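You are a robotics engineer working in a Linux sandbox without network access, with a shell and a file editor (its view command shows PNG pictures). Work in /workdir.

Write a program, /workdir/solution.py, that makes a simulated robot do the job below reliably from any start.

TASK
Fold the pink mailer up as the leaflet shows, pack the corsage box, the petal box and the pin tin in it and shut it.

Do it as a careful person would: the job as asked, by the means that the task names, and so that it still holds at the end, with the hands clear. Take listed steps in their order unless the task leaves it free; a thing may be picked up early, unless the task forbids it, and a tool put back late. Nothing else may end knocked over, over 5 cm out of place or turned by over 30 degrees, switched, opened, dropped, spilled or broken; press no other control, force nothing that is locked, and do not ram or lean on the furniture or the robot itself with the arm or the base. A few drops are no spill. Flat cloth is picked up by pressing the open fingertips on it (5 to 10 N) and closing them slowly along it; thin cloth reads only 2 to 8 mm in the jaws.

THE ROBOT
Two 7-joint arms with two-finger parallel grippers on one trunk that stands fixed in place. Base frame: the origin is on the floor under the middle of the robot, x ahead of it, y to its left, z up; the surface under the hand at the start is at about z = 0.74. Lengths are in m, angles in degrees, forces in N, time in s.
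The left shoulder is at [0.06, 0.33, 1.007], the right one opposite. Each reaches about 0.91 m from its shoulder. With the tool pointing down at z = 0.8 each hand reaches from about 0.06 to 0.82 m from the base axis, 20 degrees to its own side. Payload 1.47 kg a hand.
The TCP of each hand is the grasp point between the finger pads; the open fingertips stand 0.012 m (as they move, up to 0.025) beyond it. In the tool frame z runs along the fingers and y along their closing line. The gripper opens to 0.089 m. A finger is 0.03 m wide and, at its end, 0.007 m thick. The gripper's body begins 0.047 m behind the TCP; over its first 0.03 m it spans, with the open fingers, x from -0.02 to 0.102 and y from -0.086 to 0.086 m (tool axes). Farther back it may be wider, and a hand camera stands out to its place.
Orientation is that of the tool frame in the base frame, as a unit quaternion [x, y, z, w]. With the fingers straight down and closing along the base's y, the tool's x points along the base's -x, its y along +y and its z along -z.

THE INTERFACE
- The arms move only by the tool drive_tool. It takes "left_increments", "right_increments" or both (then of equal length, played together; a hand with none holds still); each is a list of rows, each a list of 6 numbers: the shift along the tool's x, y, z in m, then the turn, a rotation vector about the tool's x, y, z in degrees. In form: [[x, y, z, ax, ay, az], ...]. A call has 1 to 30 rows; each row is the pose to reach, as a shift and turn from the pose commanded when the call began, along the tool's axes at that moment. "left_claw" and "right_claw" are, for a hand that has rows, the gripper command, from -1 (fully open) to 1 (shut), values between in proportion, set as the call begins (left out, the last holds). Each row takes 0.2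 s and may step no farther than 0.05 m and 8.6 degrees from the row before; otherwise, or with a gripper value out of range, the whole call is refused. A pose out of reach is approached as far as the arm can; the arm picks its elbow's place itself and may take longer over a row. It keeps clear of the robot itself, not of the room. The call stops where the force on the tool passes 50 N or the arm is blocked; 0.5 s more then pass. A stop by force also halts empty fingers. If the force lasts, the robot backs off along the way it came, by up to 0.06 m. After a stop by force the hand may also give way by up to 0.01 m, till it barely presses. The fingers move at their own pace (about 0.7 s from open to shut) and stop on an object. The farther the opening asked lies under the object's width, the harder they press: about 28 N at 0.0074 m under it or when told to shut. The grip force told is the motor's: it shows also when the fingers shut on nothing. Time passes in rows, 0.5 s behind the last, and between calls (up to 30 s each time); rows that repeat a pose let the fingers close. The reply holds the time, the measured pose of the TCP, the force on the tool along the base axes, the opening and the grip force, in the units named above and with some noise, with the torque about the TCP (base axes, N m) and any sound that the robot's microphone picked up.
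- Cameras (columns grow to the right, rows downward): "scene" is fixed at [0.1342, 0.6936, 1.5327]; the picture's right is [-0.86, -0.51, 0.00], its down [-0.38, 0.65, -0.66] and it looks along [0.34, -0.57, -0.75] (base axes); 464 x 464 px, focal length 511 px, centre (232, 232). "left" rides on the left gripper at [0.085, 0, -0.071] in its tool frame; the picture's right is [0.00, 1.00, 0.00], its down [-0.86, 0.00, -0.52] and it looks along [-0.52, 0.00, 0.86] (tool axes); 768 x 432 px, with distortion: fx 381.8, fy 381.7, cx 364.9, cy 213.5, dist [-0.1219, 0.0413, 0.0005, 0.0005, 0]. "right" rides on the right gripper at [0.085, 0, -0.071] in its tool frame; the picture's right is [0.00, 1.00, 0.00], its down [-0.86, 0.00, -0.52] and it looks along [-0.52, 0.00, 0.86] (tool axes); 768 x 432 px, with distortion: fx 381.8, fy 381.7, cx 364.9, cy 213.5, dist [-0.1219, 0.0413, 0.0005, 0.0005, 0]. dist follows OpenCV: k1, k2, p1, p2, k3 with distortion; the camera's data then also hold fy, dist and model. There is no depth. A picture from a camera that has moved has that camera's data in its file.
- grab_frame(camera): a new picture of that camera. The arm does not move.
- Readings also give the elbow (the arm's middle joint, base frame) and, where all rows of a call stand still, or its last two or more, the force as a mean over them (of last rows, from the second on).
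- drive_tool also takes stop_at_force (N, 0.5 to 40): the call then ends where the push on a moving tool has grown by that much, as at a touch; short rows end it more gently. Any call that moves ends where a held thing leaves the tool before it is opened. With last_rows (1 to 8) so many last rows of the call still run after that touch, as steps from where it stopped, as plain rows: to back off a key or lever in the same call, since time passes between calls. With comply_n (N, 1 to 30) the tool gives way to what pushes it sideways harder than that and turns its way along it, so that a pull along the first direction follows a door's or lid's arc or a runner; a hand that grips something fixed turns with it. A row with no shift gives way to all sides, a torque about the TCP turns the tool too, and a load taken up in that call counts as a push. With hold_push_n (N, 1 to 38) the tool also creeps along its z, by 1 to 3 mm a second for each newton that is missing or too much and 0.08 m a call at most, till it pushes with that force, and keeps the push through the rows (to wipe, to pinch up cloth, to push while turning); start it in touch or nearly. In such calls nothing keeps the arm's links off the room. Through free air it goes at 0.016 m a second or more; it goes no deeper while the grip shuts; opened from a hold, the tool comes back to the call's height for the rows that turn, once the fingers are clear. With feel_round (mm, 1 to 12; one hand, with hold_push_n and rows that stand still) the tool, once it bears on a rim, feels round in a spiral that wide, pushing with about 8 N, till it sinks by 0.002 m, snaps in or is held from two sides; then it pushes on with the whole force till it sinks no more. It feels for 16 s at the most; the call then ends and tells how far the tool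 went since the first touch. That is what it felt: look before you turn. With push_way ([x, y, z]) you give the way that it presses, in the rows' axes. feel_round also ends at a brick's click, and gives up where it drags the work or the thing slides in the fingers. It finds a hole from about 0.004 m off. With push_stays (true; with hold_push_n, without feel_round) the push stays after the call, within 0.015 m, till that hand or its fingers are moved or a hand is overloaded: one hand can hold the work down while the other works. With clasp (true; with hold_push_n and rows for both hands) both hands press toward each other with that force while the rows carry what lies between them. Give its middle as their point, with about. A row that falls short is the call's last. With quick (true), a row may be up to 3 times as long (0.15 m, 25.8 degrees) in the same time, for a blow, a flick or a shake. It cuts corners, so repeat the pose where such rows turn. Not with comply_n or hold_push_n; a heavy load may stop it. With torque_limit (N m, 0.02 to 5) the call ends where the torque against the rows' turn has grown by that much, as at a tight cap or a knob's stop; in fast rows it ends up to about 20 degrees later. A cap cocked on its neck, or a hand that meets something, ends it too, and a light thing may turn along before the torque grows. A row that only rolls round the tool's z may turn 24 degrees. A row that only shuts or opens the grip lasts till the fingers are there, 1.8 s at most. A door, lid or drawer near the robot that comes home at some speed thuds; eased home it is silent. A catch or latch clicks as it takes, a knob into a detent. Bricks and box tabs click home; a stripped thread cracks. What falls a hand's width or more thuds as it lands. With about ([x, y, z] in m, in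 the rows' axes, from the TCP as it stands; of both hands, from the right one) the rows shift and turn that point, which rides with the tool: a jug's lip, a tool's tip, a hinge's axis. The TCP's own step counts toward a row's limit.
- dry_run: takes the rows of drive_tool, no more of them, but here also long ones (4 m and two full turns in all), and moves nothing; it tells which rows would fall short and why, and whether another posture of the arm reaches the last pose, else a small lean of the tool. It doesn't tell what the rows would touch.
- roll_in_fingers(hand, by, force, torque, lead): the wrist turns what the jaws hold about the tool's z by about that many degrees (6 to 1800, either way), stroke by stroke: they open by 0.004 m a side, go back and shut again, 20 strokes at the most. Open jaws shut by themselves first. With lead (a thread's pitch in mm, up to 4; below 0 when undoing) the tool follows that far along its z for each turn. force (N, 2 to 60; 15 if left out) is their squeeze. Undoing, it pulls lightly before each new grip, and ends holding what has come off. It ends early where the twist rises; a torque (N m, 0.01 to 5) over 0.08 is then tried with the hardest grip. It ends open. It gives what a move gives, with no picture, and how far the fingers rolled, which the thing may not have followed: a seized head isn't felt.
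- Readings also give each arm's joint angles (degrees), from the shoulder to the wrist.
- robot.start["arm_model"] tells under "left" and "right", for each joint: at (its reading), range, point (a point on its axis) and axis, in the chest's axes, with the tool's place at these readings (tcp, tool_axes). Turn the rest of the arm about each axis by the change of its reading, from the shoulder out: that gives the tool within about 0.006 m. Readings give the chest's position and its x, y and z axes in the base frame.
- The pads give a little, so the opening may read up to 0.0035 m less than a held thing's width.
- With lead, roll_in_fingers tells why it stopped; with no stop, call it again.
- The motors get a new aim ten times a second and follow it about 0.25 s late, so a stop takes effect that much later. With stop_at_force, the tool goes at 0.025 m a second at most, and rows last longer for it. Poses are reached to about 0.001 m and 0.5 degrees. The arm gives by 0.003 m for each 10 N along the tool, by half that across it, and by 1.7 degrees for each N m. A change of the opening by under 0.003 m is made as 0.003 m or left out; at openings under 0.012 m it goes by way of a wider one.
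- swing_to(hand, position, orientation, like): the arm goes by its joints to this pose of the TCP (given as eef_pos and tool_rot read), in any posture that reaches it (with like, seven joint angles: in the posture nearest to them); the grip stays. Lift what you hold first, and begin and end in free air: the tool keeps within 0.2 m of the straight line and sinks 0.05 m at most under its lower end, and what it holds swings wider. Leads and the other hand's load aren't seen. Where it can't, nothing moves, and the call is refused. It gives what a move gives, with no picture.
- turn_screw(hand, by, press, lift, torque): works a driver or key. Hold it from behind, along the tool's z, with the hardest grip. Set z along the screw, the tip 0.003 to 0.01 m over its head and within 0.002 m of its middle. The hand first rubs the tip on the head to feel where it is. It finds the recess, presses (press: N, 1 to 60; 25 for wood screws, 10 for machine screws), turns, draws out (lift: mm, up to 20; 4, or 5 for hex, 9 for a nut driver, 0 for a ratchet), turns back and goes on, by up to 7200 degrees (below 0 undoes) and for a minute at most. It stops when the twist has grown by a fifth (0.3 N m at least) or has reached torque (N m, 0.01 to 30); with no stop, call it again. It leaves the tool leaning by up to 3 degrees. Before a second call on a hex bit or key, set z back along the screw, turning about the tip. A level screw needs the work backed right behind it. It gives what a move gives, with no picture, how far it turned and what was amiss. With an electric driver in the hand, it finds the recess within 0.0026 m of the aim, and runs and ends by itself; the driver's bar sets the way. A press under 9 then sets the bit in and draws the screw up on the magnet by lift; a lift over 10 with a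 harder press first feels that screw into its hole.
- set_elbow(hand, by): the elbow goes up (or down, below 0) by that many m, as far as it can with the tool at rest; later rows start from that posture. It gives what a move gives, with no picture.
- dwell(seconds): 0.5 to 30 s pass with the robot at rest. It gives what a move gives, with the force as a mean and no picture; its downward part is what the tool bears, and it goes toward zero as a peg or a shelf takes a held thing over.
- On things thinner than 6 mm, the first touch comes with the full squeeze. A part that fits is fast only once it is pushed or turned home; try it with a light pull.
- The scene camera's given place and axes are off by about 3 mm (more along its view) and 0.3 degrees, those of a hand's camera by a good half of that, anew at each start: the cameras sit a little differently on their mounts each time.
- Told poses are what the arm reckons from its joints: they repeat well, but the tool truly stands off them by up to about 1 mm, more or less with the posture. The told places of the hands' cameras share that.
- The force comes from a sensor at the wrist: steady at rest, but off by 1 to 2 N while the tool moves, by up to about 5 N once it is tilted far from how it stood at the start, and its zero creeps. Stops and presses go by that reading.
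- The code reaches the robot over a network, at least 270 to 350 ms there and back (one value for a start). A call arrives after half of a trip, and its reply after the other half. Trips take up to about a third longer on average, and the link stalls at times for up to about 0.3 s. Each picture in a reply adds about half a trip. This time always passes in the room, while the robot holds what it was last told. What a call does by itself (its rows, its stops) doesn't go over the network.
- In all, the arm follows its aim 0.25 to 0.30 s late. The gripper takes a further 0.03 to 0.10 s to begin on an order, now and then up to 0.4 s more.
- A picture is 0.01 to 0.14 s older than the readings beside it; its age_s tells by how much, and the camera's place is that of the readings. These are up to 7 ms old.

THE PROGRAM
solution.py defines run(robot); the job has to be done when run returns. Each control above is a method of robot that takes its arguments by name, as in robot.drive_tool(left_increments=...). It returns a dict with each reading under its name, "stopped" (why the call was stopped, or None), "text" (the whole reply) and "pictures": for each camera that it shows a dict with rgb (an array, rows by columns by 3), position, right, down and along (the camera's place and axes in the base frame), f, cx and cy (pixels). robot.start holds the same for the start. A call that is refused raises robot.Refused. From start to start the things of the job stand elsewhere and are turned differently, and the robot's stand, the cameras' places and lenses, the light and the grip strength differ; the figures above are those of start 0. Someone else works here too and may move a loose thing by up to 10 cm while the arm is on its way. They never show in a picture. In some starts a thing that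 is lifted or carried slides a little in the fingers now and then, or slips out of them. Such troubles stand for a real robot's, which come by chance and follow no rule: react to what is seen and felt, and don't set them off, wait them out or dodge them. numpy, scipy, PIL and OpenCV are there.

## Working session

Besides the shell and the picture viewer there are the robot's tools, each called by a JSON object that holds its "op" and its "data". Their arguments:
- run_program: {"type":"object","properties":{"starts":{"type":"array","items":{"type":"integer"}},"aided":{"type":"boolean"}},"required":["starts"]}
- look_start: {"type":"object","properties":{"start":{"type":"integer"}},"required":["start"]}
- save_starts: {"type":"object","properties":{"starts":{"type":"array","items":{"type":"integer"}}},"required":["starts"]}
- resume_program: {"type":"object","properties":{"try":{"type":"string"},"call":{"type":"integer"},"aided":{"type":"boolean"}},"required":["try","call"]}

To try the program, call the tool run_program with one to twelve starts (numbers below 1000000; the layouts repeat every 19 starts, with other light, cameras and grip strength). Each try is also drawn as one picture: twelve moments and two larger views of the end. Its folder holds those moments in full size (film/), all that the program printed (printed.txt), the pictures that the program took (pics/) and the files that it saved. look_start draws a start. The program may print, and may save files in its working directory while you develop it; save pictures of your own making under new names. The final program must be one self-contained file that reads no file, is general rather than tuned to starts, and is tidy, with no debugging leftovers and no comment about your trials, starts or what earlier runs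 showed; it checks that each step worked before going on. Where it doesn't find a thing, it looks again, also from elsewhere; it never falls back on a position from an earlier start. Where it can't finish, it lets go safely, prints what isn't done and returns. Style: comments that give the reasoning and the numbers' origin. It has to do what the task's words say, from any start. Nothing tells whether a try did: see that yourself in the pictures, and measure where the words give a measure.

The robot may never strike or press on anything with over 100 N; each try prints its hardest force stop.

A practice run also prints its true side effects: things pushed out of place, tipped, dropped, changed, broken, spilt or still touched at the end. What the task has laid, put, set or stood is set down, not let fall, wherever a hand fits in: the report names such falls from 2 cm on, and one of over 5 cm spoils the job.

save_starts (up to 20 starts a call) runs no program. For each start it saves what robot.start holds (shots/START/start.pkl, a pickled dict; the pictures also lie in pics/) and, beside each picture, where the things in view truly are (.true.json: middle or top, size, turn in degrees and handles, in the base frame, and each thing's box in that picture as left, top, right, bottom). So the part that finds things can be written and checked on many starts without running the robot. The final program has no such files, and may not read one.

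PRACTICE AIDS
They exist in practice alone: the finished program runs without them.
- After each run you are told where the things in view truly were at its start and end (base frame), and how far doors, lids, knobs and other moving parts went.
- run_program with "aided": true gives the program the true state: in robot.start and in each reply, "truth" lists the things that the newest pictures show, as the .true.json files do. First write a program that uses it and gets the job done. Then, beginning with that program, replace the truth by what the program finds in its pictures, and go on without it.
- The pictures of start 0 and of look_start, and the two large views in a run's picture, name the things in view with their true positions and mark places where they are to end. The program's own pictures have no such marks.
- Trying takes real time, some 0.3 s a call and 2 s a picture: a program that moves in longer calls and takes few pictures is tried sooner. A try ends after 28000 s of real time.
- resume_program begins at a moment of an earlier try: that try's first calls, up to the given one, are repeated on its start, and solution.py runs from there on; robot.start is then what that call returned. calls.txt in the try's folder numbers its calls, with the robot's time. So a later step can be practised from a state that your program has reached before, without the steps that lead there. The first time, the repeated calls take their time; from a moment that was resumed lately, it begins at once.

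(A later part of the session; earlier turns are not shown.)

{"op": "run_program", "data": {"starts": [180,186,187,188,189,190,191,192,193,194,195]}}

```text
start 180: the program ran to its end; ended at 711 s after 344 calls; force stops 0; side effects: none; picture: runs/125_start180/film.png
truly, at the start (base frame, m): pink mailer middle [0.525, 0.245, 0.741], turned -57.0 degrees; corsage box middle [0.56, -0.264, 0.756], turned -139.0 degrees; pink mailer inside top [0.528, 0.247, 0.743], turned -57.0 degrees; petal box middle [0.504, -0.2, 0.755], turned -139.0 degrees; pin tin middle [0.449, -0.136, 0.754], turned -139.0 degrees; pink mailer front wall middle [0.447, 0.195, 0.741], turned to 0.0 degrees (shut 90.0, open 0.0); order board middle [0.504, -0.2, 0.743], turned -139.0 degrees; pink mailer right front ear middle [0.518, 0.088, 0.741], turned to -0.0 degrees (shut 90.0, open 0.0); pink mailer left front ear middle [0.378, 0.302, 0.741], turned to -0.0 degrees (shut 90.0, open 0.0); pink mailer right outer wall middle [0.599, 0.132, 0.741], turned to 0.0 degrees (shut 90.0, open 0.0); pink mailer left outer wall middle [0.451, 0.358, 0.741], turned to 0.0 degrees (shut 90.0, open 0.0); pink mailer right wall top middle [0.618, 0.103, 0.741], turned to 0.0 degrees (shut 90.0, open 0.0); pink mailer left wall top middle [0.432, 0.387, 0.741], turned to 0.0 degrees (shut 90.0, open 0.0); pink mailer back wall middle [0.603, 0.296, 0.741], turned to -0.0 degrees (shut 90.0, open 0.0); pink mailer right inner wall middle [0.636, 0.074, 0.741], turned to 0.0 degrees (shut 90.0, open 0.0); pink mailer left inner wall middle [0.413, 0.416, 0.741], turned to 0.0 degrees (shut 90.0, open 0.0)
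truly, at the end (base frame, m): pink mailer middle [0.442, 0.205, 0.741], turned -90.0 degrees; pink mailer left wall top middle [0.441, 0.305, 0.804], turned to 92.6 degrees (shut 90.0, open 0.0); pink mailer left outer wall middle [0.441, 0.309, 0.773], turned to 89.6 degrees (shut 90.0, open 0.0); pink mailer left inner wall middle [0.441, 0.301, 0.773], turned to 86.7 degrees (shut 90.0, open 0.0); pink mailer left lid wing middle [0.442, 0.297, 0.779], turned to 91.1 degrees (shut 90.0, open 0.0); pink mailer right wall top middle [0.443, 0.105, 0.804], turned to 92.5 degrees (shut 90.0, open 0.0); pink mailer lid middle [0.443, 0.205, 0.802], turned to 91.5 degrees (shut 90.0, open 0.0); pink mailer right outer wall middle [0.443, 0.101, 0.773], turned to 89.6 degrees (shut 90.0, open 0.0); pink mailer tuck flap middle [0.383, 0.205, 0.772], turned to 88.1 degrees (shut 90.0, open 0.0); pink mailer back wall middle [0.503, 0.205, 0.773], turned to 90.7 degrees (shut 90.0, open 0.0); pink mailer front wall middle [0.38, 0.205, 0.773], turned to 89.7 degrees (shut 90.0, open 0.0); pink mailer right inner wall middle [0.443, 0.109, 0.773], turned to 86.9 degrees (shut 90.0, open 0.0); pink mailer right lid wing middle [0.443, 0.118, 0.779], turned to 103.1 degrees (shut 90.0, open 0.0); order board middle [0.504, -0.2, 0.743], turned -139.0 degrees
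truly, parts that move: pink mailer front wall turns from 90 (shut) to 0 (open) degrees: 0 at the start, -0.1 to 160.4 on the way, 89.7 at the end; pink mailer right front ear turns from 90 (shut) to 0 (open) degrees: -0 at the start, -75.5 to 162.9 on the way, 89.5 at the end; pink mailer left front ear turns from 90 (shut) to 0 (open) degrees: -0 at the start, -75.5 to 162.2 on the way, 89.5 at the end; pink mailer right outer wall turns from 90 (shut) to 0 (open) degrees: 0 at the start, 0 to 90.4 on the way, 89.6 at the end; pink mailer left outer wall turns from 90 (shut) to 0 (open) degrees: 0 at the start, 0 to 90.4 on the way, 89.6 at the end; pink mailer right wall top turns from 90 (shut) to 0 (open) degrees: 0 at the start, 0 to 98.8 on the way, 92.5 at the end; pink mailer left wall top turns from 90 (shut) to 0 (open) degrees: 0 at the start, 0 to 98.8 on the way, 92.6 at the end; pink mailer back wall turns from 90 (shut) to 0 (open) degrees: -0 at the start, -0.2 to 161.1 on the way, 90.7 at the end
The mailer is folded, packed and shut.

start 186: the program ran to its end; ended at 695 s after 341 calls; force stops 0; side effects: none; picture: runs/125_start186/film.png
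truly, at the start (base frame, m): pink mailer middle [0.444, 0.236, 0.741], turned -97.0 degrees; corsage box middle [0.436, -0.087, 0.756], turned 35.0 degrees; pink mailer inside top [0.448, 0.236, 0.743], turned -97.0 degrees; petal box middle [0.486, -0.156, 0.755], turned 35.0 degrees; pin tin middle [0.535, -0.225, 0.754], turned 35.0 degrees; order board middle [0.486, -0.156, 0.743], turned 35.0 degrees; pink mailer right outer wall middle [0.427, 0.102, 0.741], turned to 0.0 degrees (shut 90.0, open 0.0); pink mailer front wall middle [0.352, 0.248, 0.741], turned to 0.0 degrees (shut 90.0, open 0.0); pink mailer right front ear middle [0.337, 0.122, 0.741], turned to -0.0 degrees (shut 90.0, open 0.0); pink mailer right wall top middle [0.422, 0.068, 0.741], turned to 0.0 degrees (shut 90.0, open 0.0); pink mailer back wall middle [0.537, 0.224, 0.741], turned to -0.0 degrees (shut 90.0, open 0.0); pink mailer right back ear middle [0.519, 0.098, 0.741], turned to 0.0 degrees (shut 90.0, open 0.0); pink mailer right inner wall middle [0.418, 0.034, 0.741], turned to 0.0 degrees (shut 90.0, open 0.0); pink mailer left outer wall middle [0.462, 0.37, 0.741], turned to 0.0 degrees (shut 90.0, open 0.0); pink mailer left front ear middle [0.37, 0.374, 0.741], turned to -0.0 degrees (shut 90.0, open 0.0); pink mailer lid middle [0.627, 0.212, 0.741], turned to -0.0 degrees (shut 90.0, open 0.0)
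truly, at the end (base frame, m): pink mailer left wall top middle [0.445, 0.306, 0.804], turned to 93.6 degrees (shut 90.0, open 0.0); pink mailer left outer wall middle [0.445, 0.31, 0.773], turned to 89.6 degrees (shut 90.0, open 0.0); pink mailer left lid wing middle [0.446, 0.298, 0.779], turned to 89.0 degrees (shut 90.0, open 0.0); pink mailer left inner wall middle [0.445, 0.302, 0.773], turned to 85.7 degrees (shut 90.0, open 0.0); pink mailer right wall top middle [0.445, 0.106, 0.804], turned to 93.1 degrees (shut 90.0, open 0.0); pink mailer lid middle [0.446, 0.206, 0.802], turned to 91.5 degrees (shut 90.0, open 0.0); pink mailer back wall middle [0.506, 0.206, 0.773], turned to 90.7 degrees (shut 90.0, open 0.0); pink mailer right outer wall middle [0.445, 0.103, 0.773], turned to 89.6 degrees (shut 90.0, open 0.0); pink mailer tuck flap middle [0.387, 0.206, 0.772], turned to 88.1 degrees (shut 90.0, open 0.0); pink mailer front wall middle [0.384, 0.206, 0.773], turned to 89.7 degrees (shut 90.0, open 0.0); pink mailer right inner wall middle [0.445, 0.11, 0.773], turned to 86.3 degrees (shut 90.0, open 0.0); pink mailer right lid wing middle [0.446, 0.119, 0.779], turned to 103.1 degrees (shut 90.0, open 0.0); order board middle [0.486, -0.156, 0.743], turned 35.0 degrees
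truly, parts that move: pink mailer right outer wall turns from 90 (shut) to 0 (open) degrees: 0 at the start, 0 to 90.4 on the way, 89.6 at the end; pink mailer front wall turns from 90 (shut) to 0 (open) degrees: 0 at the start, 0 to 160.9 on the way, 89.7 at the end; pink mailer right front ear turns from 90 (shut) to 0 (open) degrees: -0 at the start, -77.1 to 160.8 on the way, 89.5 at the end; pink mailer right wall top turns from 90 (shut) to 0 (open) degrees: 0 at the start, 0 to 98.9 on the way, 93.1 at the end; pink mailer back wall turns from 90 (shut) to 0 (open) degrees: -0 at the start, -0.2 to 162.7 on the way, 90.7 at the end; pink mailer right back ear turns from 90 (shut) to 0 (open) degrees: 0 at the start, -39.9 to 157.9 on the way, 89.5 at the end; pink mailer right inner wall turns from 90 (shut) to 0 (open) degrees: 0 at the start, 0 to 106.7 on the way, 86.3 at the end; pink mailer left outer wall turns from 90 (shut) to 0 (open) degrees: 0 at the start, 0 to 90.4 on the way, 89.6 at the end
The mailer is folded, packed and shut.

start 187: the program ran to its end; ended at 836 s after 436 calls; force stops 0; side effects: none; picture: runs/125_start187/film.png
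truly, at the start (base frame, m): pink mailer middle [0.447, 0.142, 0.741], turned -112.0 degrees; corsage box middle [0.571, -0.187, 0.756], turned -1.0 degrees; pink mailer inside top [0.45, 0.141, 0.743], turned -112.0 degrees; petal box middle [0.569, -0.272, 0.755], turned -1.0 degrees; pin tin middle [0.567, -0.357, 0.754], turned -1.0 degrees; pink mailer right inner wall middle [0.371, -0.047, 0.741], turned to 0.0 degrees (shut 90.0, open 0.0); order board middle [0.569, -0.272, 0.743], turned -1.0 degrees; pink mailer right wall top middle [0.384, -0.016, 0.741], turned to 0.0 degrees (shut 90.0, open 0.0); pink mailer front wall middle [0.361, 0.177, 0.741], turned to 0.0 degrees (shut 90.0, open 0.0); pink mailer right back ear middle [0.484, -0.01, 0.741], turned to 0.0 degrees (shut 90.0, open 0.0); pink mailer back wall middle [0.533, 0.107, 0.741], turned to -0.0 degrees (shut 90.0, open 0.0); pink mailer left outer wall middle [0.497, 0.267, 0.741], turned to 0.0 degrees (shut 90.0, open 0.0); pink mailer right outer wall middle [0.397, 0.017, 0.741], turned to 0.0 degrees (shut 90.0, open 0.0); pink mailer left front ear middle [0.409, 0.294, 0.741], turned to -0.0 degrees (shut 90.0, open 0.0); pink mailer right lid wing middle [0.576, -0.034, 0.741], turned to 0.0 degrees (shut 90.0, open 0.0); pink mailer right front ear middle [0.314, 0.058, 0.741], turned to -0.0 degrees (shut 90.0, open 0.0)
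truly, at the end (base frame, m): pink mailer middle [0.442, 0.201, 0.741], turned -90.0 degrees; corsage box middle [0.564, -0.216, 0.756], turned -2.0 degrees; pink mailer inside top [0.446, 0.201, 0.743], turned -90.0 degrees; petal box middle [0.569, -0.272, 0.755], turned -1.0 degrees; pin tin middle [0.567, -0.357, 0.754], turned -1.0 degrees; pink mailer left lid wing middle [0.51, 0.316, 0.865], turned to 6.7 degrees (shut 90.0, open 0.0); pink mailer right lid wing middle [0.51, 0.085, 0.865], turned to 0.2 degrees (shut 90.0, open 0.0); pink mailer left wall top middle [0.443, 0.301, 0.804], turned to 93.8 degrees (shut 90.0, open 0.0); pink mailer right wall top middle [0.441, 0.101, 0.804], turned to 90.9 degrees (shut 90.0, open 0.0); pink mailer tuck flap middle [0.522, 0.2, 0.951], turned to 0.0 degrees (shut 90.0, open 0.0); pink mailer left outer wall middle [0.443, 0.304, 0.773], turned to 89.6 degrees (shut 90.0, open 0.0); pink mailer left front ear middle [0.409, 0.301, 0.772], turned to 89.5 degrees (shut 90.0, open 0.0); pink mailer right outer wall middle [0.441, 0.097, 0.773], turned to 89.6 degrees (shut 90.0, open 0.0); pink mailer left inner wall middle [0.443, 0.297, 0.773], turned to 85.6 degrees (shut 90.0, open 0.0); pink mailer right front ear middle [0.407, 0.101, 0.772], turned to 89.5 degrees (shut 90.0, open 0.0); pink mailer left back ear middle [0.477, 0.301, 0.772], turned to 89.5 degrees (shut 90.0, open 0.0)
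truly, parts that move: pink mailer right inner wall turns from 90 (shut) to 0 (open) degrees: 0 at the start, 0 to 109.6 on the way, 88.4 at the end; pink mailer right wall top turns from 90 (shut) to 0 (open) degrees: 0 at the start, 0 to 98.8 on the way, 90.9 at the end; pink mailer front wall turns from 90 (shut) to 0 (open) degrees: 0 at the start, 0 to 161.4 on the way, 89.9 at the end; pink mailer right back ear turns from 90 (shut) to 0 (open) degrees: 0 at the start, -78.8 to 154.2 on the way, 89.5 at the end; pink mailer back wall turns from 90 (shut) to 0 (open) degrees: -0 at the start, -0.2 to 163.1 on the way, 89.3 at the end; pink mailer left outer wall turns from 90 (shut) to 0 (open) degrees: 0 at the start, 0 to 90.4 on the way, 89.6 at the end; pink mailer right outer wall turns from 90 (shut) to 0 (open) degrees: 0 at the start, 0 to 90.4 on the way, 89.6 at the end; pink mailer left front ear turns from 90 (shut) to 0 (open) degrees: -0 at the start, -78.8 to 162 on the way, 89.5 at the end
packing the corsage box: the hand came down on something beside the corsage box; looking again
packing the corsage box: trying again
packing the corsage box: the hand came down on something beside the corsage box; looking again
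packing the corsage box: trying again
packing the corsage box: the hand came down on something beside the corsage box; looking again
packing the corsage box: trying again
packing the corsage box: the hand came down on something beside the corsage box; looking again
packing the corsage box: trying again
packing the corsage box: the hand came down on something beside the corsage box; looking again
packing the corsage box: trying again
packing the corsage box: the hand came down on something beside the corsage box; looking again
packing the corsage box: trying again
packing the corsage box: the hand came down on something beside the corsage box; looking again
packing the corsage box: trying again
packing the corsage box: the hand came down on something beside the corsage box; looking again
Stopped: packing the corsage box did not work. Not done: packing, shutting the mailer.

start 188: the program ran to its end; ended at 712 s after 345 calls; force stops 0; side effects: none; picture: runs/125_start188/film.png
truly, at the start (base frame, m): pink mailer middle [0.394, -0.008, 0.741], turned -124.0 degrees; corsage box middle [0.385, -0.398, 0.756], turned 121.0 degrees; pink mailer inside top [0.398, -0.011, 0.743], turned -124.0 degrees; petal box middle [0.458, -0.355, 0.755], turned 121.0 degrees; pin tin middle [0.531, -0.312, 0.754], turned 121.0 degrees; order board middle [0.458, -0.355, 0.743], turned 121.0 degrees; pink mailer back wall middle [0.472, -0.06, 0.741], turned to -0.0 degrees (shut 90.0, open 0.0); pink mailer left back ear middle [0.541, 0.047, 0.741], turned to 0.0 degrees (shut 90.0, open 0.0); pink mailer left outer wall middle [0.469, 0.104, 0.741], turned to 0.0 degrees (shut 90.0, open 0.0); pink mailer lid middle [0.548, -0.11, 0.741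], turned to 0.0 degrees (shut 90.0, open 0.0); pink mailer right lid wing middle [0.485, -0.207, 0.741], turned to 0.0 degrees (shut 90.0, open 0.0); pink mailer left wall top middle [0.488, 0.133, 0.741], turned to 0.0 degrees (shut 90.0, open 0.0); pink mailer left lid wing middle [0.613, -0.015, 0.741], turned to 0.0 degrees (shut 90.0, open 0.0); pink mailer front wall middle [0.317, 0.043, 0.741], turned to 0.0 degrees (shut 90.0, open 0.0); pink mailer right back ear middle [0.4, -0.165, 0.741], turned to 0.0 degrees (shut 90.0, open 0.0); pink mailer left front ear middle [0.388, 0.148, 0.741], turned to -0.0 degrees (shut 90.0, open 0.0)
truly, at the end (base frame, m): pink mailer middle [0.449, 0.207, 0.741], turned -90.0 degrees; pink mailer left wall top middle [0.449, 0.307, 0.804], turned to 92.8 degrees (shut 90.0, open 0.0); pink mailer left outer wall middle [0.449, 0.31, 0.773], turned to 89.6 degrees (shut 90.0, open 0.0); pink mailer left lid wing middle [0.45, 0.299, 0.779], turned to 89.0 degrees (shut 90.0, open 0.0); pink mailer left inner wall middle [0.449, 0.303, 0.773], turned to 86.6 degrees (shut 90.0, open 0.0); pink mailer right wall top middle [0.449, 0.106, 0.804], turned to 93.2 degrees (shut 90.0, open 0.0); pink mailer lid middle [0.45, 0.207, 0.802], turned to 91.5 degrees (shut 90.0, open 0.0); pink mailer right outer wall middle [0.449, 0.103, 0.773], turned to 89.6 degrees (shut 90.0, open 0.0); pink mailer back wall middle [0.51, 0.207, 0.773], turned to 90.7 degrees (shut 90.0, open 0.0); pink mailer tuck flap middle [0.39, 0.207, 0.772], turned to 88.1 degrees (shut 90.0, open 0.0); pink mailer front wall middle [0.387, 0.207, 0.773], turned to 89.7 degrees (shut 90.0, open 0.0); pink mailer right inner wall middle [0.449, 0.11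, 0.773], turned to 86.2 degrees (shut 90.0, open 0.0); pink mailer right lid wing middle [0.45, 0.12, 0.779], turned to 103.2 degrees (shut 90.0, open 0.0); order board middle [0.458, -0.355, 0.743], turned 121.0 degrees
truly, parts that move: pink mailer back wall turns from 90 (shut) to 0 (open) degrees: -0 at the start, -0 to 163 on the way, 90.7 at the end; pink mailer left back ear turns from 90 (shut) to 0 (open) degrees: 0 at the start, -78.8 to 156.5 on the way, 89.6 at the end; pink mailer left outer wall turns from 90 (shut) to 0 (open) degrees: 0 at the start, 0 to 90.4 on the way, 89.6 at the end; pink mailer lid turns from 90 (shut) to 0 (open) degrees: 0 at the start, -77.9 to 91.5 on the way, 91.5 at the end; pink mailer right lid wing turns from 90 (shut) to 0 (open) degrees: 0 at the start, 0 to 172 on the way, 103.2 at the end; pink mailer left wall top turns from 90 (shut) to 0 (open) degrees: 0 at the start, 0 to 98.9 on the way, 92.8 at the end; pink mailer left lid wing turns from 90 (shut) to 0 (open) degrees: 0 at the start, 0 to 162.9 on the way, 89 at the end; pink mailer front wall turns from 90 (shut) to 0 (open) degrees: 0 at the start, 0 to 160.4 on the way, 89.7 at the end
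The mailer is folded, packed and shut.

start 189: the program ran to its end; ended at 723 s after 348 calls; force stops 0; side effects: none; picture: runs/125_start189/film.png
truly, at the start (base frame, m): pink mailer middle [0.408, 0.145, 0.741], turned -70.0 degrees; corsage box middle [0.47, -0.24, 0.756], turned -132.0 degrees; pink mailer inside top [0.412, 0.146, 0.743], turned -70.0 degrees; petal box middle [0.407, -0.183, 0.755], turned -132.0 degrees; pin tin middle [0.343, -0.127, 0.754], turned -132.0 degrees; order board middle [0.407, -0.183, 0.743], turned -132.0 degrees; pink mailer front wall middle [0.321, 0.114, 0.741], turned to 0.0 degrees (shut 90.0, open 0.0); pink mailer right front ear middle [0.365, -0.006, 0.741], turned to -0.0 degrees (shut 90.0, open 0.0); pink mailer right outer wall middle [0.454, 0.018, 0.741], turned to 0.0 degrees (shut 90.0, open 0.0); pink mailer back wall middle [0.496, 0.177, 0.741], turned to -0.0 degrees (shut 90.0, open 0.0); pink mailer left front ear middle [0.278, 0.234, 0.741], turned to -0.0 degrees (shut 90.0, open 0.0); pink mailer left outer wall middle [0.362, 0.272, 0.741], turned to 0.0 degrees (shut 90.0, open 0.0); pink mailer right inner wall middle [0.477, -0.047, 0.741], turned to 0.0 degrees (shut 90.0, open 0.0); pink mailer right wall top middle [0.466, -0.015, 0.741], turned to 0.0 degrees (shut 90.0, open 0.0); pink mailer right back ear middle [0.538, 0.057, 0.741], turned to 0.0 degrees (shut 90.0, open 0.0); pink mailer left wall top middle [0.35, 0.305, 0.741], turned to 0.0 degrees (shut 90.0, open 0.0)
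truly, at the end (base frame, m): pink mailer middle [0.448, 0.205, 0.741], turned -90.0 degrees; pink mailer left wall top middle [0.448, 0.305, 0.804], turned to 92.9 degrees (shut 90.0, open 0.0); pink mailer left outer wall middle [0.448, 0.309, 0.773], turned to 89.6 degrees (shut 90.0, open 0.0); pink mailer left lid wing middle [0.449, 0.298, 0.779], turned to 89.0 degrees (shut 90.0, open 0.0); pink mailer left inner wall middle [0.448, 0.302, 0.773], turned to 86.4 degrees (shut 90.0, open 0.0); pink mailer right wall top middle [0.448, 0.105, 0.804], turned to 92.8 degrees (shut 90.0, open 0.0); pink mailer lid middle [0.448, 0.205, 0.802], turned to 91.5 degrees (shut 90.0, open 0.0); pink mailer back wall middle [0.509, 0.205, 0.773], turned to 90.7 degrees (shut 90.0, open 0.0); pink mailer right outer wall middle [0.448, 0.102, 0.773], turned to 89.6 degrees (shut 90.0, open 0.0); pink mailer tuck flap middle [0.389, 0.205, 0.772], turned to 88.1 degrees (shut 90.0, open 0.0); pink mailer front wall middle [0.386, 0.205, 0.773], turned to 89.7 degrees (shut 90.0, open 0.0); pink mailer right inner wall middle [0.448, 0.109, 0.773], turned to 86.5 degrees (shut 90.0, open 0.0); pink mailer right lid wing middle [0.448, 0.119, 0.779], turned to 103.2 degrees (shut 90.0, open 0.0); order board middle [0.407, -0.183, 0.743], turned -132.0 degrees
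truly, parts that move: pink mailer front wall turns from 90 (shut) to 0 (open) degrees: 0 at the start, 0 to 160.2 on the way, 89.7 at the end; pink mailer right front ear turns from 90 (shut) to 0 (open) degrees: -0 at the start, -74.6 to 164.8 on the way, 89.5 at the end; pink mailer right outer wall turns from 90 (shut) to 0 (open) degrees: 0 at the start, -1 to 90.4 on the way, 89.6 at the end; pink mailer back wall turns from 90 (shut) to 0 (open) degrees: -0 at the start, -0.2 to 163.1 on the way, 90.7 at the end; pink mailer left front ear turns from 90 (shut) to 0 (open) degrees: -0 at the start, -74.6 to 163.3 on the way, 89.5 at the end; pink mailer left outer wall turns from 90 (shut) to 0 (open) degrees: 0 at the start, 0 to 90.4 on the way, 89.6 at the end; pink mailer right inner wall turns from 90 (shut) to 0 (open) degrees: 0 at the start, 0 to 109.7 on the way, 86.5 at the end; pink mailer right wall top turns from 90 (shut) to 0 (open) degrees: 0 at the start, 0 to 99.3 on the way, 92.8 at the end
The mailer is folded, packed and shut.

start 190: the program ran to its end; ended at 688 s after 336 calls; force stops 0; side effects: none; picture: runs/125_start190/film.png
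truly, at the start (base frame, m): pink mailer middle [0.419, 0.2, 0.741], turned -79.0 degrees; corsage box middle [0.517, -0.177, 0.756], turned -90.0 degrees; pink mailer inside top [0.423, 0.201, 0.743], turned -79.0 degrees; petal box middle [0.432, -0.177, 0.755], turned -90.0 degrees; pin tin middle [0.347, -0.177, 0.754], turned -90.0 degrees; order board middle [0.432, -0.177, 0.743], turned -90.0 degrees; pink mailer right inner wall middle [0.456, -0.001, 0.741], turned to 0.0 degrees (shut 90.0, open 0.0); pink mailer right wall top middle [0.45, 0.033, 0.741], turned to 0.0 degrees (shut 90.0, open 0.0); pink mailer front wall middle [0.328, 0.183, 0.741], turned to 0.0 degrees (shut 90.0, open 0.0); pink mailer back wall middle [0.511, 0.217, 0.741], turned to -0.0 degrees (shut 90.0, open 0.0); pink mailer right outer wall middle [0.444, 0.067, 0.741], turned to 0.0 degrees (shut 90.0, open 0.0); pink mailer left outer wall middle [0.394, 0.333, 0.741], turned to 0.0 degrees (shut 90.0, open 0.0); pink mailer right front ear middle [0.352, 0.058, 0.741], turned to -0.0 degrees (shut 90.0, open 0.0); pink mailer right back ear middle [0.533, 0.092, 0.741], turned to 0.0 degrees (shut 90.0, open 0.0); pink mailer left front ear middle [0.306, 0.309, 0.741], turned to -0.0 degrees (shut 90.0, open 0.0); pink mailer left back ear middle [0.486, 0.342, 0.741], turned to 0.0 degrees (shut 90.0, open 0.0)
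truly, at the end (base frame, m): pink mailer left wall top middle [0.444, 0.306, 0.804], turned to 92.0 degrees (shut 90.0, open 0.0); pink mailer left outer wall middle [0.444, 0.31, 0.773], turned to 89.6 degrees (shut 90.0, open 0.0); pink mailer left lid wing middle [0.445, 0.299, 0.779], turned to 89.0 degrees (shut 90.0, open 0.0); pink mailer left inner wall middle [0.444, 0.303, 0.773], turned to 87.3 degrees (shut 90.0, open 0.0); pink mailer right wall top middle [0.445, 0.106, 0.804], turned to 92.9 degrees (shut 90.0, open 0.0); pink mailer lid middle [0.445, 0.206, 0.802], turned to 91.5 degrees (shut 90.0, open 0.0); pink mailer right outer wall middle [0.445, 0.103, 0.773], turned to 89.6 degrees (shut 90.0, open 0.0); pink mailer back wall middle [0.505, 0.206, 0.773], turned to 90.7 degrees (shut 90.0, open 0.0); pink mailer tuck flap middle [0.386, 0.206, 0.772], turned to 88.1 degrees (shut 90.0, open 0.0); pink mailer front wall middle [0.383, 0.206, 0.773], turned to 89.7 degrees (shut 90.0, open 0.0); pink mailer right inner wall middle [0.445, 0.11, 0.773], turned to 86.5 degrees (shut 90.0, open 0.0); pink mailer right lid wing middle [0.445, 0.12, 0.779], turned to 103.2 degrees (shut 90.0, open 0.0); order board middle [0.432, -0.177, 0.743], turned -90.0 degrees
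truly, parts that move: pink mailer right inner wall turns from 90 (shut) to 0 (open) degrees: 0 at the start, 0 to 108.9 on the way, 86.5 at the end; pink mailer right wall top turns from 90 (shut) to 0 (open) degrees: 0 at the start, 0 to 99.2 on the way, 92.9 at the end; pink mailer front wall turns from 90 (shut) to 0 (open) degrees: 0 at the start, 0 to 160.6 on the way, 89.7 at the end; pink mailer back wall turns from 90 (shut) to 0 (open) degrees: -0 at the start, -0.1 to 163.2 on the way, 90.7 at the end; pink mailer right outer wall turns from 90 (shut) to 0 (open) degrees: 0 at the start, -0.4 to 90.4 on the way, 89.6 at the end; pink mailer left outer wall turns from 90 (shut) to 0 (open) degrees: 0 at the start, 0 to 90.4 on the way, 89.6 at the end; pink mailer right front ear turns from 90 (shut) to 0 (open) degrees: -0 at the start, -75.8 to 165.6 on the way, 89.5 at the end; pink mailer right back ear turns from 90 (shut) to 0 (open) degrees: 0 at the start, -41 to 155.8 on the way, 89.6 at the end
The mailer is folded, packed and shut.

start 191: the program ran to its end; ended at 712 s after 340 calls; force stops 0; side effects: none; picture: runs/125_start191/film.png
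truly, at the start (base frame, m): pink mailer middle [0.343, 0.181, 0.741], turned -123.0 degrees; corsage box middle [0.448, -0.217, 0.756], turned 93.0 degrees; pink mailer inside top [0.346, 0.179, 0.743], turned -123.0 degrees; petal box middle [0.533, -0.214, 0.755], turned 93.0 degrees; pin tin middle [0.618, -0.21, 0.754], turned 93.0 degrees; pink mailer back wall middle [0.421, 0.13, 0.741], turned to -0.0 degrees (shut 90.0, open 0.0); pink mailer lid middle [0.498, 0.08, 0.741], turned to 0.0 degrees (shut 90.0, open 0.0); pink mailer left back ear middle [0.489, 0.238, 0.741], turned to 0.0 degrees (shut 90.0, open 0.0); pink mailer left lid wing middle [0.561, 0.177, 0.741], turned to 0.0 degrees (shut 90.0, open 0.0); pink mailer right back ear middle [0.351, 0.024, 0.741], turned to 0.0 degrees (shut 90.0, open 0.0); pink mailer right lid wing middle [0.436, -0.017, 0.741], turned to 0.0 degrees (shut 90.0, open 0.0); pink mailer tuck flap middle [0.571, 0.032, 0.741], turned to -0.0 degrees (shut 90.0, open 0.0); pink mailer left outer wall middle [0.417, 0.294, 0.741], turned to 0.0 degrees (shut 90.0, open 0.0); pink mailer right outer wall middle [0.269, 0.068, 0.741], turned to 0.0 degrees (shut 90.0, open 0.0); order board middle [0.533, -0.214, 0.743], turned 93.0 degrees; pink mailer left wall top middle [0.436, 0.323, 0.741], turned to 0.0 degrees (shut 90.0, open 0.0)
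truly, at the end (base frame, m): pink mailer middle [0.448, 0.208, 0.741], turned -89.0 degrees; pink mailer left wall top middle [0.446, 0.308, 0.804], turned to 93.4 degrees (shut 90.0, open 0.0); pink mailer left outer wall middle [0.445, 0.311, 0.773], turned to 89.6 degrees (shut 90.0, open 0.0); pink mailer left lid wing middle [0.446, 0.3, 0.779], turned to 89.0 degrees (shut 90.0, open 0.0); pink mailer left inner wall middle [0.446, 0.304, 0.773], turned to 85.9 degrees (shut 90.0, open 0.0); pink mailer lid middle [0.449, 0.208, 0.802], turned to 91.5 degrees (shut 90.0, open 0.0); pink mailer right wall top middle [0.45, 0.108, 0.804], turned to 92.8 degrees (shut 90.0, open 0.0); pink mailer back wall middle [0.509, 0.209, 0.773], turned to 90.7 degrees (shut 90.0, open 0.0); pink mailer tuck flap middle [0.389, 0.207, 0.772], turned to 88.1 degrees (shut 90.0, open 0.0); pink mailer front wall middle [0.386, 0.207, 0.773], turned to 89.7 degrees (shut 90.0, open 0.0); pink mailer right outer wall middle [0.45, 0.104, 0.773], turned to 89.6 degrees (shut 90.0, open 0.0); pink mailer right inner wall middle [0.45, 0.112, 0.773], turned to 86.6 degrees (shut 90.0, open 0.0); pink mailer right lid wing middle [0.45, 0.121, 0.779], turned to 103.2 degrees (shut 90.0, open 0.0); order board middle [0.533, -0.214, 0.743], turned 93.0 degrees
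truly, parts that move: pink mailer back wall turns from 90 (shut) to 0 (open) degrees: -0 at the start, -0.2 to 161.6 on the way, 90.7 at the end; pink mailer lid turns from 90 (shut) to 0 (open) degrees: 0 at the start, -76.3 to 91.5 on the way, 91.5 at the end; pink mailer left back ear turns from 90 (shut) to 0 (open) degrees: 0 at the start, -72.9 to 159.7 on the way, 89.6 at the end; pink mailer left lid wing turns from 90 (shut) to 0 (open) degrees: 0 at the start, 0 to 165.8 on the way, 89 at the end; pink mailer right back ear turns from 90 (shut) to 0 (open) degrees: 0 at the start, -35.6 to 156.4 on the way, 89.6 at the end; pink mailer right lid wing turns from 90 (shut) to 0 (open) degrees: 0 at the start, 0 to 172 on the way, 103.2 at the end; pink mailer tuck flap turns from 90 (shut) to 0 (open) degrees: -0 at the start, -0.3 to 148.2 on the way, 88.1 at the end; pink mailer left outer wall turns from 90 (shut) to 0 (open) degrees: 0 at the start, 0 to 90.4 on the way, 89.6 at the end
The mailer is folded, packed and shut.

start 192: the program ran to its end; ended at 700 s after 349 calls; force stops 0; side effects: none; picture: runs/125_start192/film.png
truly, at the start (base frame, m): pink mailer middle [0.372, 0.109, 0.741], turned -110.0 degrees; corsage box middle [0.432, -0.273, 0.756], turned 82.0 degrees; pink mailer inside top [0.375, 0.108, 0.743], turned -110.0 degrees; petal box middle [0.516, -0.285, 0.755], turned 82.0 degrees; pin tin middle [0.6, -0.296, 0.754], turned 82.0 degrees; pink mailer back wall middle [0.459, 0.078, 0.741], turned to -0.0 degrees (shut 90.0, open 0.0); pink mailer left back ear middle [0.501, 0.198, 0.741], turned to 0.0 degrees (shut 90.0, open 0.0); pink mailer lid middle [0.545, 0.047, 0.741], turned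 to 0.0 degrees (shut 90.0, open 0.0); pink mailer left outer wall middle [0.417, 0.236, 0.741], turned to 0.0 degrees (shut 90.0, open 0.0); pink mailer left lid wing middle [0.585, 0.156, 0.741], turned to 0.0 degrees (shut 90.0, open 0.0); pink mailer left wall top middle [0.428, 0.269, 0.741], turned to 0.0 degrees (shut 90.0, open 0.0); pink mailer right back ear middle [0.415, -0.042, 0.741], turned to 0.0 degrees (shut 90.0, open 0.0); pink mailer front wall middle [0.284, 0.14, 0.741], turned to 0.0 degrees (shut 90.0, open 0.0); order board middle [0.516, -0.285, 0.743], turned 82.0 degrees; pink mailer right outer wall middle [0.326, -0.018, 0.741], turned to 0.0 degrees (shut 90.0, open 0.0); pink mailer left inner wall middle [0.44, 0.301, 0.741], turned to 0.0 degrees (shut 90.0, open 0.0)
truly, at the end (base frame, m): pink mailer middle [0.443, 0.208, 0.741], turned -90.0 degrees; pink mailer left wall top middle [0.443, 0.309, 0.804], turned to 92.6 degrees (shut 90.0, open 0.0); pink mailer left outer wall middle [0.443, 0.312, 0.773], turned to 89.6 degrees (shut 90.0, open 0.0); pink mailer left inner wall middle [0.443, 0.305, 0.773], turned to 86.7 degrees (shut 90.0, open 0.0); pink mailer left lid wing middle [0.443, 0.299, 0.779], turned to 92.4 degrees (shut 90.0, open 0.0); pink mailer right wall top middle [0.443, 0.108, 0.804], turned to 92.1 degrees (shut 90.0, open 0.0); pink mailer lid middle [0.443, 0.208, 0.802], turned to 91.5 degrees (shut 90.0, open 0.0); pink mailer back wall middle [0.504, 0.208, 0.773], turned to 90.7 degrees (shut 90.0, open 0.0); pink mailer right outer wall middle [0.443, 0.105, 0.773], turned to 89.6 degrees (shut 90.0, open 0.0); pink mailer tuck flap middle [0.384, 0.208, 0.772], turned to 88.1 degrees (shut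 90.0, open 0.0); pink mailer front wall middle [0.381, 0.208, 0.773], turned to 89.7 degrees (shut 90.0, open 0.0); pink mailer right inner wall middle [0.443, 0.112, 0.773], turned to 87.3 degrees (shut 90.0, open 0.0); pink mailer right lid wing middle [0.443, 0.122, 0.779], turned to 103.1 degrees (shut 90.0, open 0.0); order board middle [0.516, -0.285, 0.743], turned 82.0 degrees
truly, parts that move: pink mailer back wall turns from 90 (shut) to 0 (open) degrees: -0 at the start, -0.1 to 161.1 on the way, 90.7 at the end; pink mailer left back ear turns from 90 (shut) to 0 (open) degrees: 0 at the start, -70.5 to 158.9 on the way, 89.6 at the end; pink mailer lid turns from 90 (shut) to 0 (open) degrees: 0 at the start, -75.7 to 91.5 on the way, 91.5 at the end; pink mailer left outer wall turns from 90 (shut) to 0 (open) degrees: 0 at the start, 0 to 90.4 on the way, 89.6 at the end; pink mailer left lid wing turns from 90 (shut) to 0 (open) degrees: 0 at the start, 0 to 166.9 on the way, 92.4 at the end; pink mailer left wall top turns from 90 (shut) to 0 (open) degrees: 0 at the start, 0 to 99.1 on the way, 92.6 at the end; pink mailer right back ear turns from 90 (shut) to 0 (open) degrees: 0 at the start, -34.6 to 159.5 on the way, 89.6 at the end; pink mailer front wall turns from 90 (shut) to 0 (open) degrees: 0 at the start, 0 to 161.4 on the way, 89.7 at the end
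The mailer is folded, packed and shut.

start 193: the program ran to its end; ended at 744 s after 353 calls; force stops 0; side effects: none; picture: runs/125_start193/film.png
truly, at the start (base frame, m): pink mailer middle [0.479, 0.035, 0.741], turned -137.0 degrees; corsage box middle [0.331, -0.241, 0.756], turned 68.0 degrees; pink mailer inside top [0.481, 0.032, 0.743], turned -137.0 degrees; petal box middle [0.41, -0.272, 0.755], turned 68.0 degrees; pin tin middle [0.489, -0.303, 0.754], turned 68.0 degrees; order board middle [0.41, -0.272, 0.743], turned 68.0 degrees; pink mailer front wall middle [0.415, 0.102, 0.741], turned to 0.0 degrees (shut 90.0, open 0.0); pink mailer left front ear middle [0.508, 0.189, 0.741], turned to -0.0 degrees (shut 90.0, open 0.0); pink mailer right lid wing middle [0.522, -0.179, 0.741], turned to 0.0 degrees (shut 90.0, open 0.0); pink mailer left outer wall middle [0.577, 0.128, 0.741], turned to 0.0 degrees (shut 90.0, open 0.0); pink mailer back wall middle [0.543, -0.033, 0.741], turned to -0.0 degrees (shut 90.0, open 0.0); pink mailer right front ear middle [0.323, 0.014, 0.741], turned to -0.0 degrees (shut 90.0, open 0.0); pink mailer right outer wall middle [0.381, -0.058, 0.741], turned to 0.0 degrees (shut 90.0, open 0.0); pink mailer left wall top middle [0.602, 0.152, 0.741], turned to 0.0 degrees (shut 90.0, open 0.0); pink mailer right back ear middle [0.449, -0.119, 0.741], turned to 0.0 degrees (shut 90.0, open 0.0); pink mailer left back ear middle [0.634, 0.056, 0.741], turned to 0.0 degrees (shut 90.0, open 0.0)
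truly, at the end (base frame, m): pink mailer left wall top middle [0.447, 0.306, 0.804], turned to 92.7 degrees (shut 90.0, open 0.0); pink mailer left outer wall middle [0.447, 0.31, 0.773], turned to 89.6 degrees (shut 90.0, open 0.0); pink mailer left lid wing middle [0.448, 0.298, 0.779], turned to 89.0 degrees (shut 90.0, open 0.0); pink mailer left inner wall middle [0.447, 0.302, 0.773], turned to 86.6 degrees (shut 90.0, open 0.0); pink mailer right wall top middle [0.45, 0.106, 0.804], turned to 92.8 degrees (shut 90.0, open 0.0); pink mailer lid middle [0.449, 0.206, 0.802], turned to 91.5 degrees (shut 90.0, open 0.0); pink mailer right outer wall middle [0.451, 0.103, 0.773], turned to 89.6 degrees (shut 90.0, open 0.0); pink mailer back wall middle [0.51, 0.207, 0.773], turned to 90.7 degrees (shut 90.0, open 0.0); pink mailer tuck flap middle [0.39, 0.205, 0.772], turned to 88.1 degrees (shut 90.0, open 0.0); pink mailer front wall middle [0.387, 0.205, 0.773], turned to 89.7 degrees (shut 90.0, open 0.0); pink mailer right inner wall middle [0.45, 0.11, 0.773], turned to 86.5 degrees (shut 90.0, open 0.0); pink mailer right lid wing middle [0.451, 0.119, 0.779], turned to 103.2 degrees (shut 90.0, open 0.0); order board middle [0.41, -0.272, 0.743], turned 68.0 degrees
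truly, parts that move: pink mailer front wall turns from 90 (shut) to 0 (open) degrees: 0 at the start, 0 to 161.3 on the way, 89.7 at the end; pink mailer left front ear turns from 90 (shut) to 0 (open) degrees: -0 at the start, -78.5 to 164.2 on the way, 89.5 at the end; pink mailer right lid wing turns from 90 (shut) to 0 (open) degrees: 0 at the start, 0 to 172 on the way, 103.2 at the end; pink mailer left outer wall turns from 90 (shut) to 0 (open) degrees: 0 at the start, 0 to 90.4 on the way, 89.6 at the end; pink mailer back wall turns from 90 (shut) to 0 (open) degrees: -0 at the start, -0.2 to 160.7 on the way, 90.7 at the end; pink mailer right front ear turns from 90 (shut) to 0 (open) degrees: -0 at the start, -78.5 to 160.4 on the way, 89.5 at the end; pink mailer right outer wall turns from 90 (shut) to 0 (open) degrees: 0 at the start, 0 to 90.4 on the way, 89.6 at the end; pink mailer left wall top turns from 90 (shut) to 0 (open) degrees: 0 at the start, 0 to 98.9 on the way, 92.7 at the end
The mailer is folded, packed and shut.

start 194: the program ran to its end; ended at 725 s after 362 calls; force stops 0; side effects: none; picture: runs/125_start194/film.png
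truly, at the start (base frame, m): pink mailer middle [0.585, 0.284, 0.741], turned -40.0 degrees; corsage box middle [0.614, -0.275, 0.756], turned -147.0 degrees; pink mailer inside top [0.588, 0.287, 0.743], turned -40.0 degrees; petal box middle [0.567, -0.204, 0.755], turned -147.0 degrees; pin tin middle [0.521, -0.132, 0.754], turned -147.0 degrees; order board middle [0.567, -0.204, 0.743], turned -147.0 degrees; pink mailer left front ear middle [0.428, 0.295, 0.741], turned to -0.0 degrees (shut 90.0, open 0.0); pink mailer front wall middle [0.525, 0.213, 0.741], turned to 0.0 degrees (shut 90.0, open 0.0); pink mailer left outer wall middle [0.481, 0.371, 0.741], turned to 0.0 degrees (shut 90.0, open 0.0); pink mailer left wall top middle [0.455, 0.393, 0.741], turned to 0.0 degrees (shut 90.0, open 0.0); pink mailer left inner wall middle [0.428, 0.415, 0.741], turned to 0.0 degrees (shut 90.0, open 0.0); pink mailer left back ear middle [0.546, 0.436, 0.741], turned to 0.0 degrees (shut 90.0, open 0.0); pink mailer right front ear middle [0.624, 0.132, 0.741], turned to -0.0 degrees (shut 90.0, open 0.0); pink mailer back wall middle [0.645, 0.355, 0.741], turned to -0.0 degrees (shut 90.0, open 0.0); pink mailer right outer wall middle [0.688, 0.197, 0.741], turned to 0.0 degrees (shut 90.0, open 0.0)
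truly, at the end (base frame, m): pink mailer middle [0.445, 0.204, 0.741], turned -89.0 degrees; pink mailer left wall top middle [0.443, 0.304, 0.804], turned to 92.9 degrees (shut 90.0, open 0.0); pink mailer left outer wall middle [0.443, 0.308, 0.773], turned to 89.6 degrees (shut 90.0, open 0.0); pink mailer left lid wing middle [0.444, 0.297, 0.779], turned to 89.0 degrees (shut 90.0, open 0.0); pink mailer left inner wall middle [0.443, 0.301, 0.773], turned to 86.4 degrees (shut 90.0, open 0.0); pink mailer right wall top middle [0.447, 0.104, 0.804], turned to 92.3 degrees (shut 90.0, open 0.0); pink mailer lid middle [0.446, 0.204, 0.802], turned to 91.5 degrees (shut 90.0, open 0.0); pink mailer right outer wall middle [0.448, 0.101, 0.773], turned to 89.6 degrees (shut 90.0, open 0.0); pink mailer back wall middle [0.507, 0.205, 0.773], turned to 90.7 degrees (shut 90.0, open 0.0); pink mailer tuck flap middle [0.387, 0.203, 0.772], turned to 88.1 degrees (shut 90.0, open 0.0); pink mailer right inner wall middle [0.447, 0.108, 0.773], turned to 87.1 degrees (shut 90.0, open 0.0); pink mailer front wall middle [0.384, 0.203, 0.773], turned to 89.7 degrees (shut 90.0, open 0.0); pink mailer right lid wing middle [0.448, 0.118, 0.779], turned to 103.2 degrees (shut 90.0, open 0.0); order board middle [0.567, -0.204, 0.743], turned -147.0 degrees
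truly, parts that move: pink mailer left front ear turns from 90 (shut) to 0 (open) degrees: -0 at the start, -78.8 to 162.8 on the way, 89.5 at the end; pink mailer front wall turns from 90 (shut) to 0 (open) degrees: 0 at the start, -0.3 to 161.6 on the way, 89.7 at the end; pink mailer left outer wall turns from 90 (shut) to 0 (open) degrees: 0 at the start, 0 to 90.4 on the way, 89.6 at the end; pink mailer left wall top turns from 90 (shut) to 0 (open) degrees: 0 at the start, 0 to 98.5 on the way, 92.9 at the end; pink mailer left inner wall turns from 90 (shut) to 0 (open) degrees: 0 at the start, 0 to 108.8 on the way, 86.4 at the end; pink mailer left back ear turns from 90 (shut) to 0 (open) degrees: 0 at the start, -78.8 to 155.3 on the way, 89.6 at the end; pink mailer right front ear turns from 90 (shut) to 0 (open) degrees: -0 at the start, -78.8 to 165.6 on the way, 89.5 at the end; pink mailer back wall turns from 90 (shut) to 0 (open) degrees: -0 at the start, -0.3 to 163.4 on the way, 90.7 at the end
The mailer is folded, packed and shut.

start 195: the program ran to its end; ended at 771 s after 381 calls; force stops 0; side effects: none; picture: runs/125_start195/film.png
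truly, at the start (base frame, m): pink mailer middle [0.473, 0.147, 0.741], turned -62.0 degrees; corsage box middle [0.603, -0.161, 0.756], turned -25.0 degrees; pink mailer inside top [0.477, 0.149, 0.743], turned -62.0 degrees; petal box middle [0.567, -0.239, 0.755], turned -25.0 degrees; pin tin middle [0.532, -0.316, 0.754], turned -25.0 degrees; pink mailer front wall middle [0.391, 0.103, 0.741], turned to 0.0 degrees (shut 90.0, open 0.0); pink mailer back wall middle [0.555, 0.191, 0.741], turned to -0.0 degrees (shut 90.0, open 0.0); pink mailer right outer wall middle [0.537, 0.028, 0.741], turned to 0.0 degrees (shut 90.0, open 0.0); pink mailer right front ear middle [0.452, -0.008, 0.741], turned to -0.0 degrees (shut 90.0, open 0.0); pink mailer left outer wall middle [0.41, 0.266, 0.741], turned to 0.0 degrees (shut 90.0, open 0.0); pink mailer left front ear middle [0.332, 0.216, 0.741], turned to -0.0 degrees (shut 90.0, open 0.0); pink mailer right wall top middle [0.553, -0.003, 0.741], turned to 0.0 degrees (shut 90.0, open 0.0); pink mailer left wall top middle [0.393, 0.297, 0.741], turned to 0.0 degrees (shut 90.0, open 0.0); pink mailer right back ear middle [0.614, 0.078, 0.741], turned to 0.0 degrees (shut 90.0, open 0.0); pink mailer left back ear middle [0.494, 0.303, 0.741], turned to 0.0 degrees (shut 90.0, open 0.0); pink mailer right inner wall middle [0.57, -0.033, 0.741], turned to 0.0 degrees (shut 90.0, open 0.0)
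truly, at the end (base frame, m): pink mailer middle [0.443, 0.205, 0.741], turned -89.0 degrees; pink mailer left wall top middle [0.442, 0.305, 0.805], turned to 89.7 degrees (shut 90.0, open 0.0); pink mailer left outer wall middle [0.442, 0.309, 0.773], turned to 89.6 degrees (shut 90.0, open 0.0); pink mailer left lid wing middle [0.443, 0.298, 0.779], turned to 89.1 degrees (shut 90.0, open 0.0); pink mailer left inner wall middle [0.442, 0.302, 0.774], turned to 89.7 degrees (shut 90.0, open 0.0); pink mailer right wall top middle [0.444, 0.105, 0.804], turned to 92.6 degrees (shut 90.0, open 0.0); pink mailer lid middle [0.444, 0.205, 0.802], turned to 91.5 degrees (shut 90.0, open 0.0); pink mailer right outer wall middle [0.445, 0.102, 0.773], turned to 89.6 degrees (shut 90.0, open 0.0); pink mailer back wall middle [0.504, 0.206, 0.773], turned to 90.7 degrees (shut 90.0, open 0.0); pink mailer tuck flap middle [0.385, 0.205, 0.772], turned to 88.1 degrees (shut 90.0, open 0.0); pink mailer front wall middle [0.382, 0.205, 0.773], turned to 89.7 degrees (shut 90.0, open 0.0); pink mailer right inner wall middle [0.444, 0.109, 0.773], turned to 86.8 degrees (shut 90.0, open 0.0); pink mailer right lid wing middle [0.445, 0.119, 0.779], turned to 103.2 degrees (shut 90.0, open 0.0); order board middle [0.567, -0.239, 0.743], turned -25.0 degrees
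truly, parts that move: pink mailer front wall turns from 90 (shut) to 0 (open) degrees: 0 at the start, 0 to 160.8 on the way, 89.7 at the end; pink mailer back wall turns from 90 (shut) to 0 (open) degrees: -0 at the start, -0.2 to 163.2 on the way, 90.7 at the end; pink mailer right outer wall turns from 90 (shut) to 0 (open) degrees: 0 at the start, -0.4 to 90.4 on the way, 89.6 at the end; pink mailer right front ear turns from 90 (shut) to 0 (open) degrees: -0 at the start, -76.4 to 163.9 on the way, 89.5 at the end; pink mailer left outer wall turns from 90 (shut) to 0 (open) degrees: 0 at the start, 0 to 90.5 on the way, 89.6 at the end; pink mailer left front ear turns from 90 (shut) to 0 (open) degrees: -0 at the start, -76.4 to 172 on the way, 89.5 at the end; pink mailer right wall top turns from 90 (shut) to 0 (open) degrees: 0 at the start, 0 to 99.4 on the way, 92.6 at the end; pink mailer left wall top turns from 90 (shut) to 0 (open) degrees: 0 at the start, 0 to 98.8 on the way, 89.7 at the end
folding the left ears: trying again
folding the left ears: trying again
The mailer is folded, packed and shut.
```

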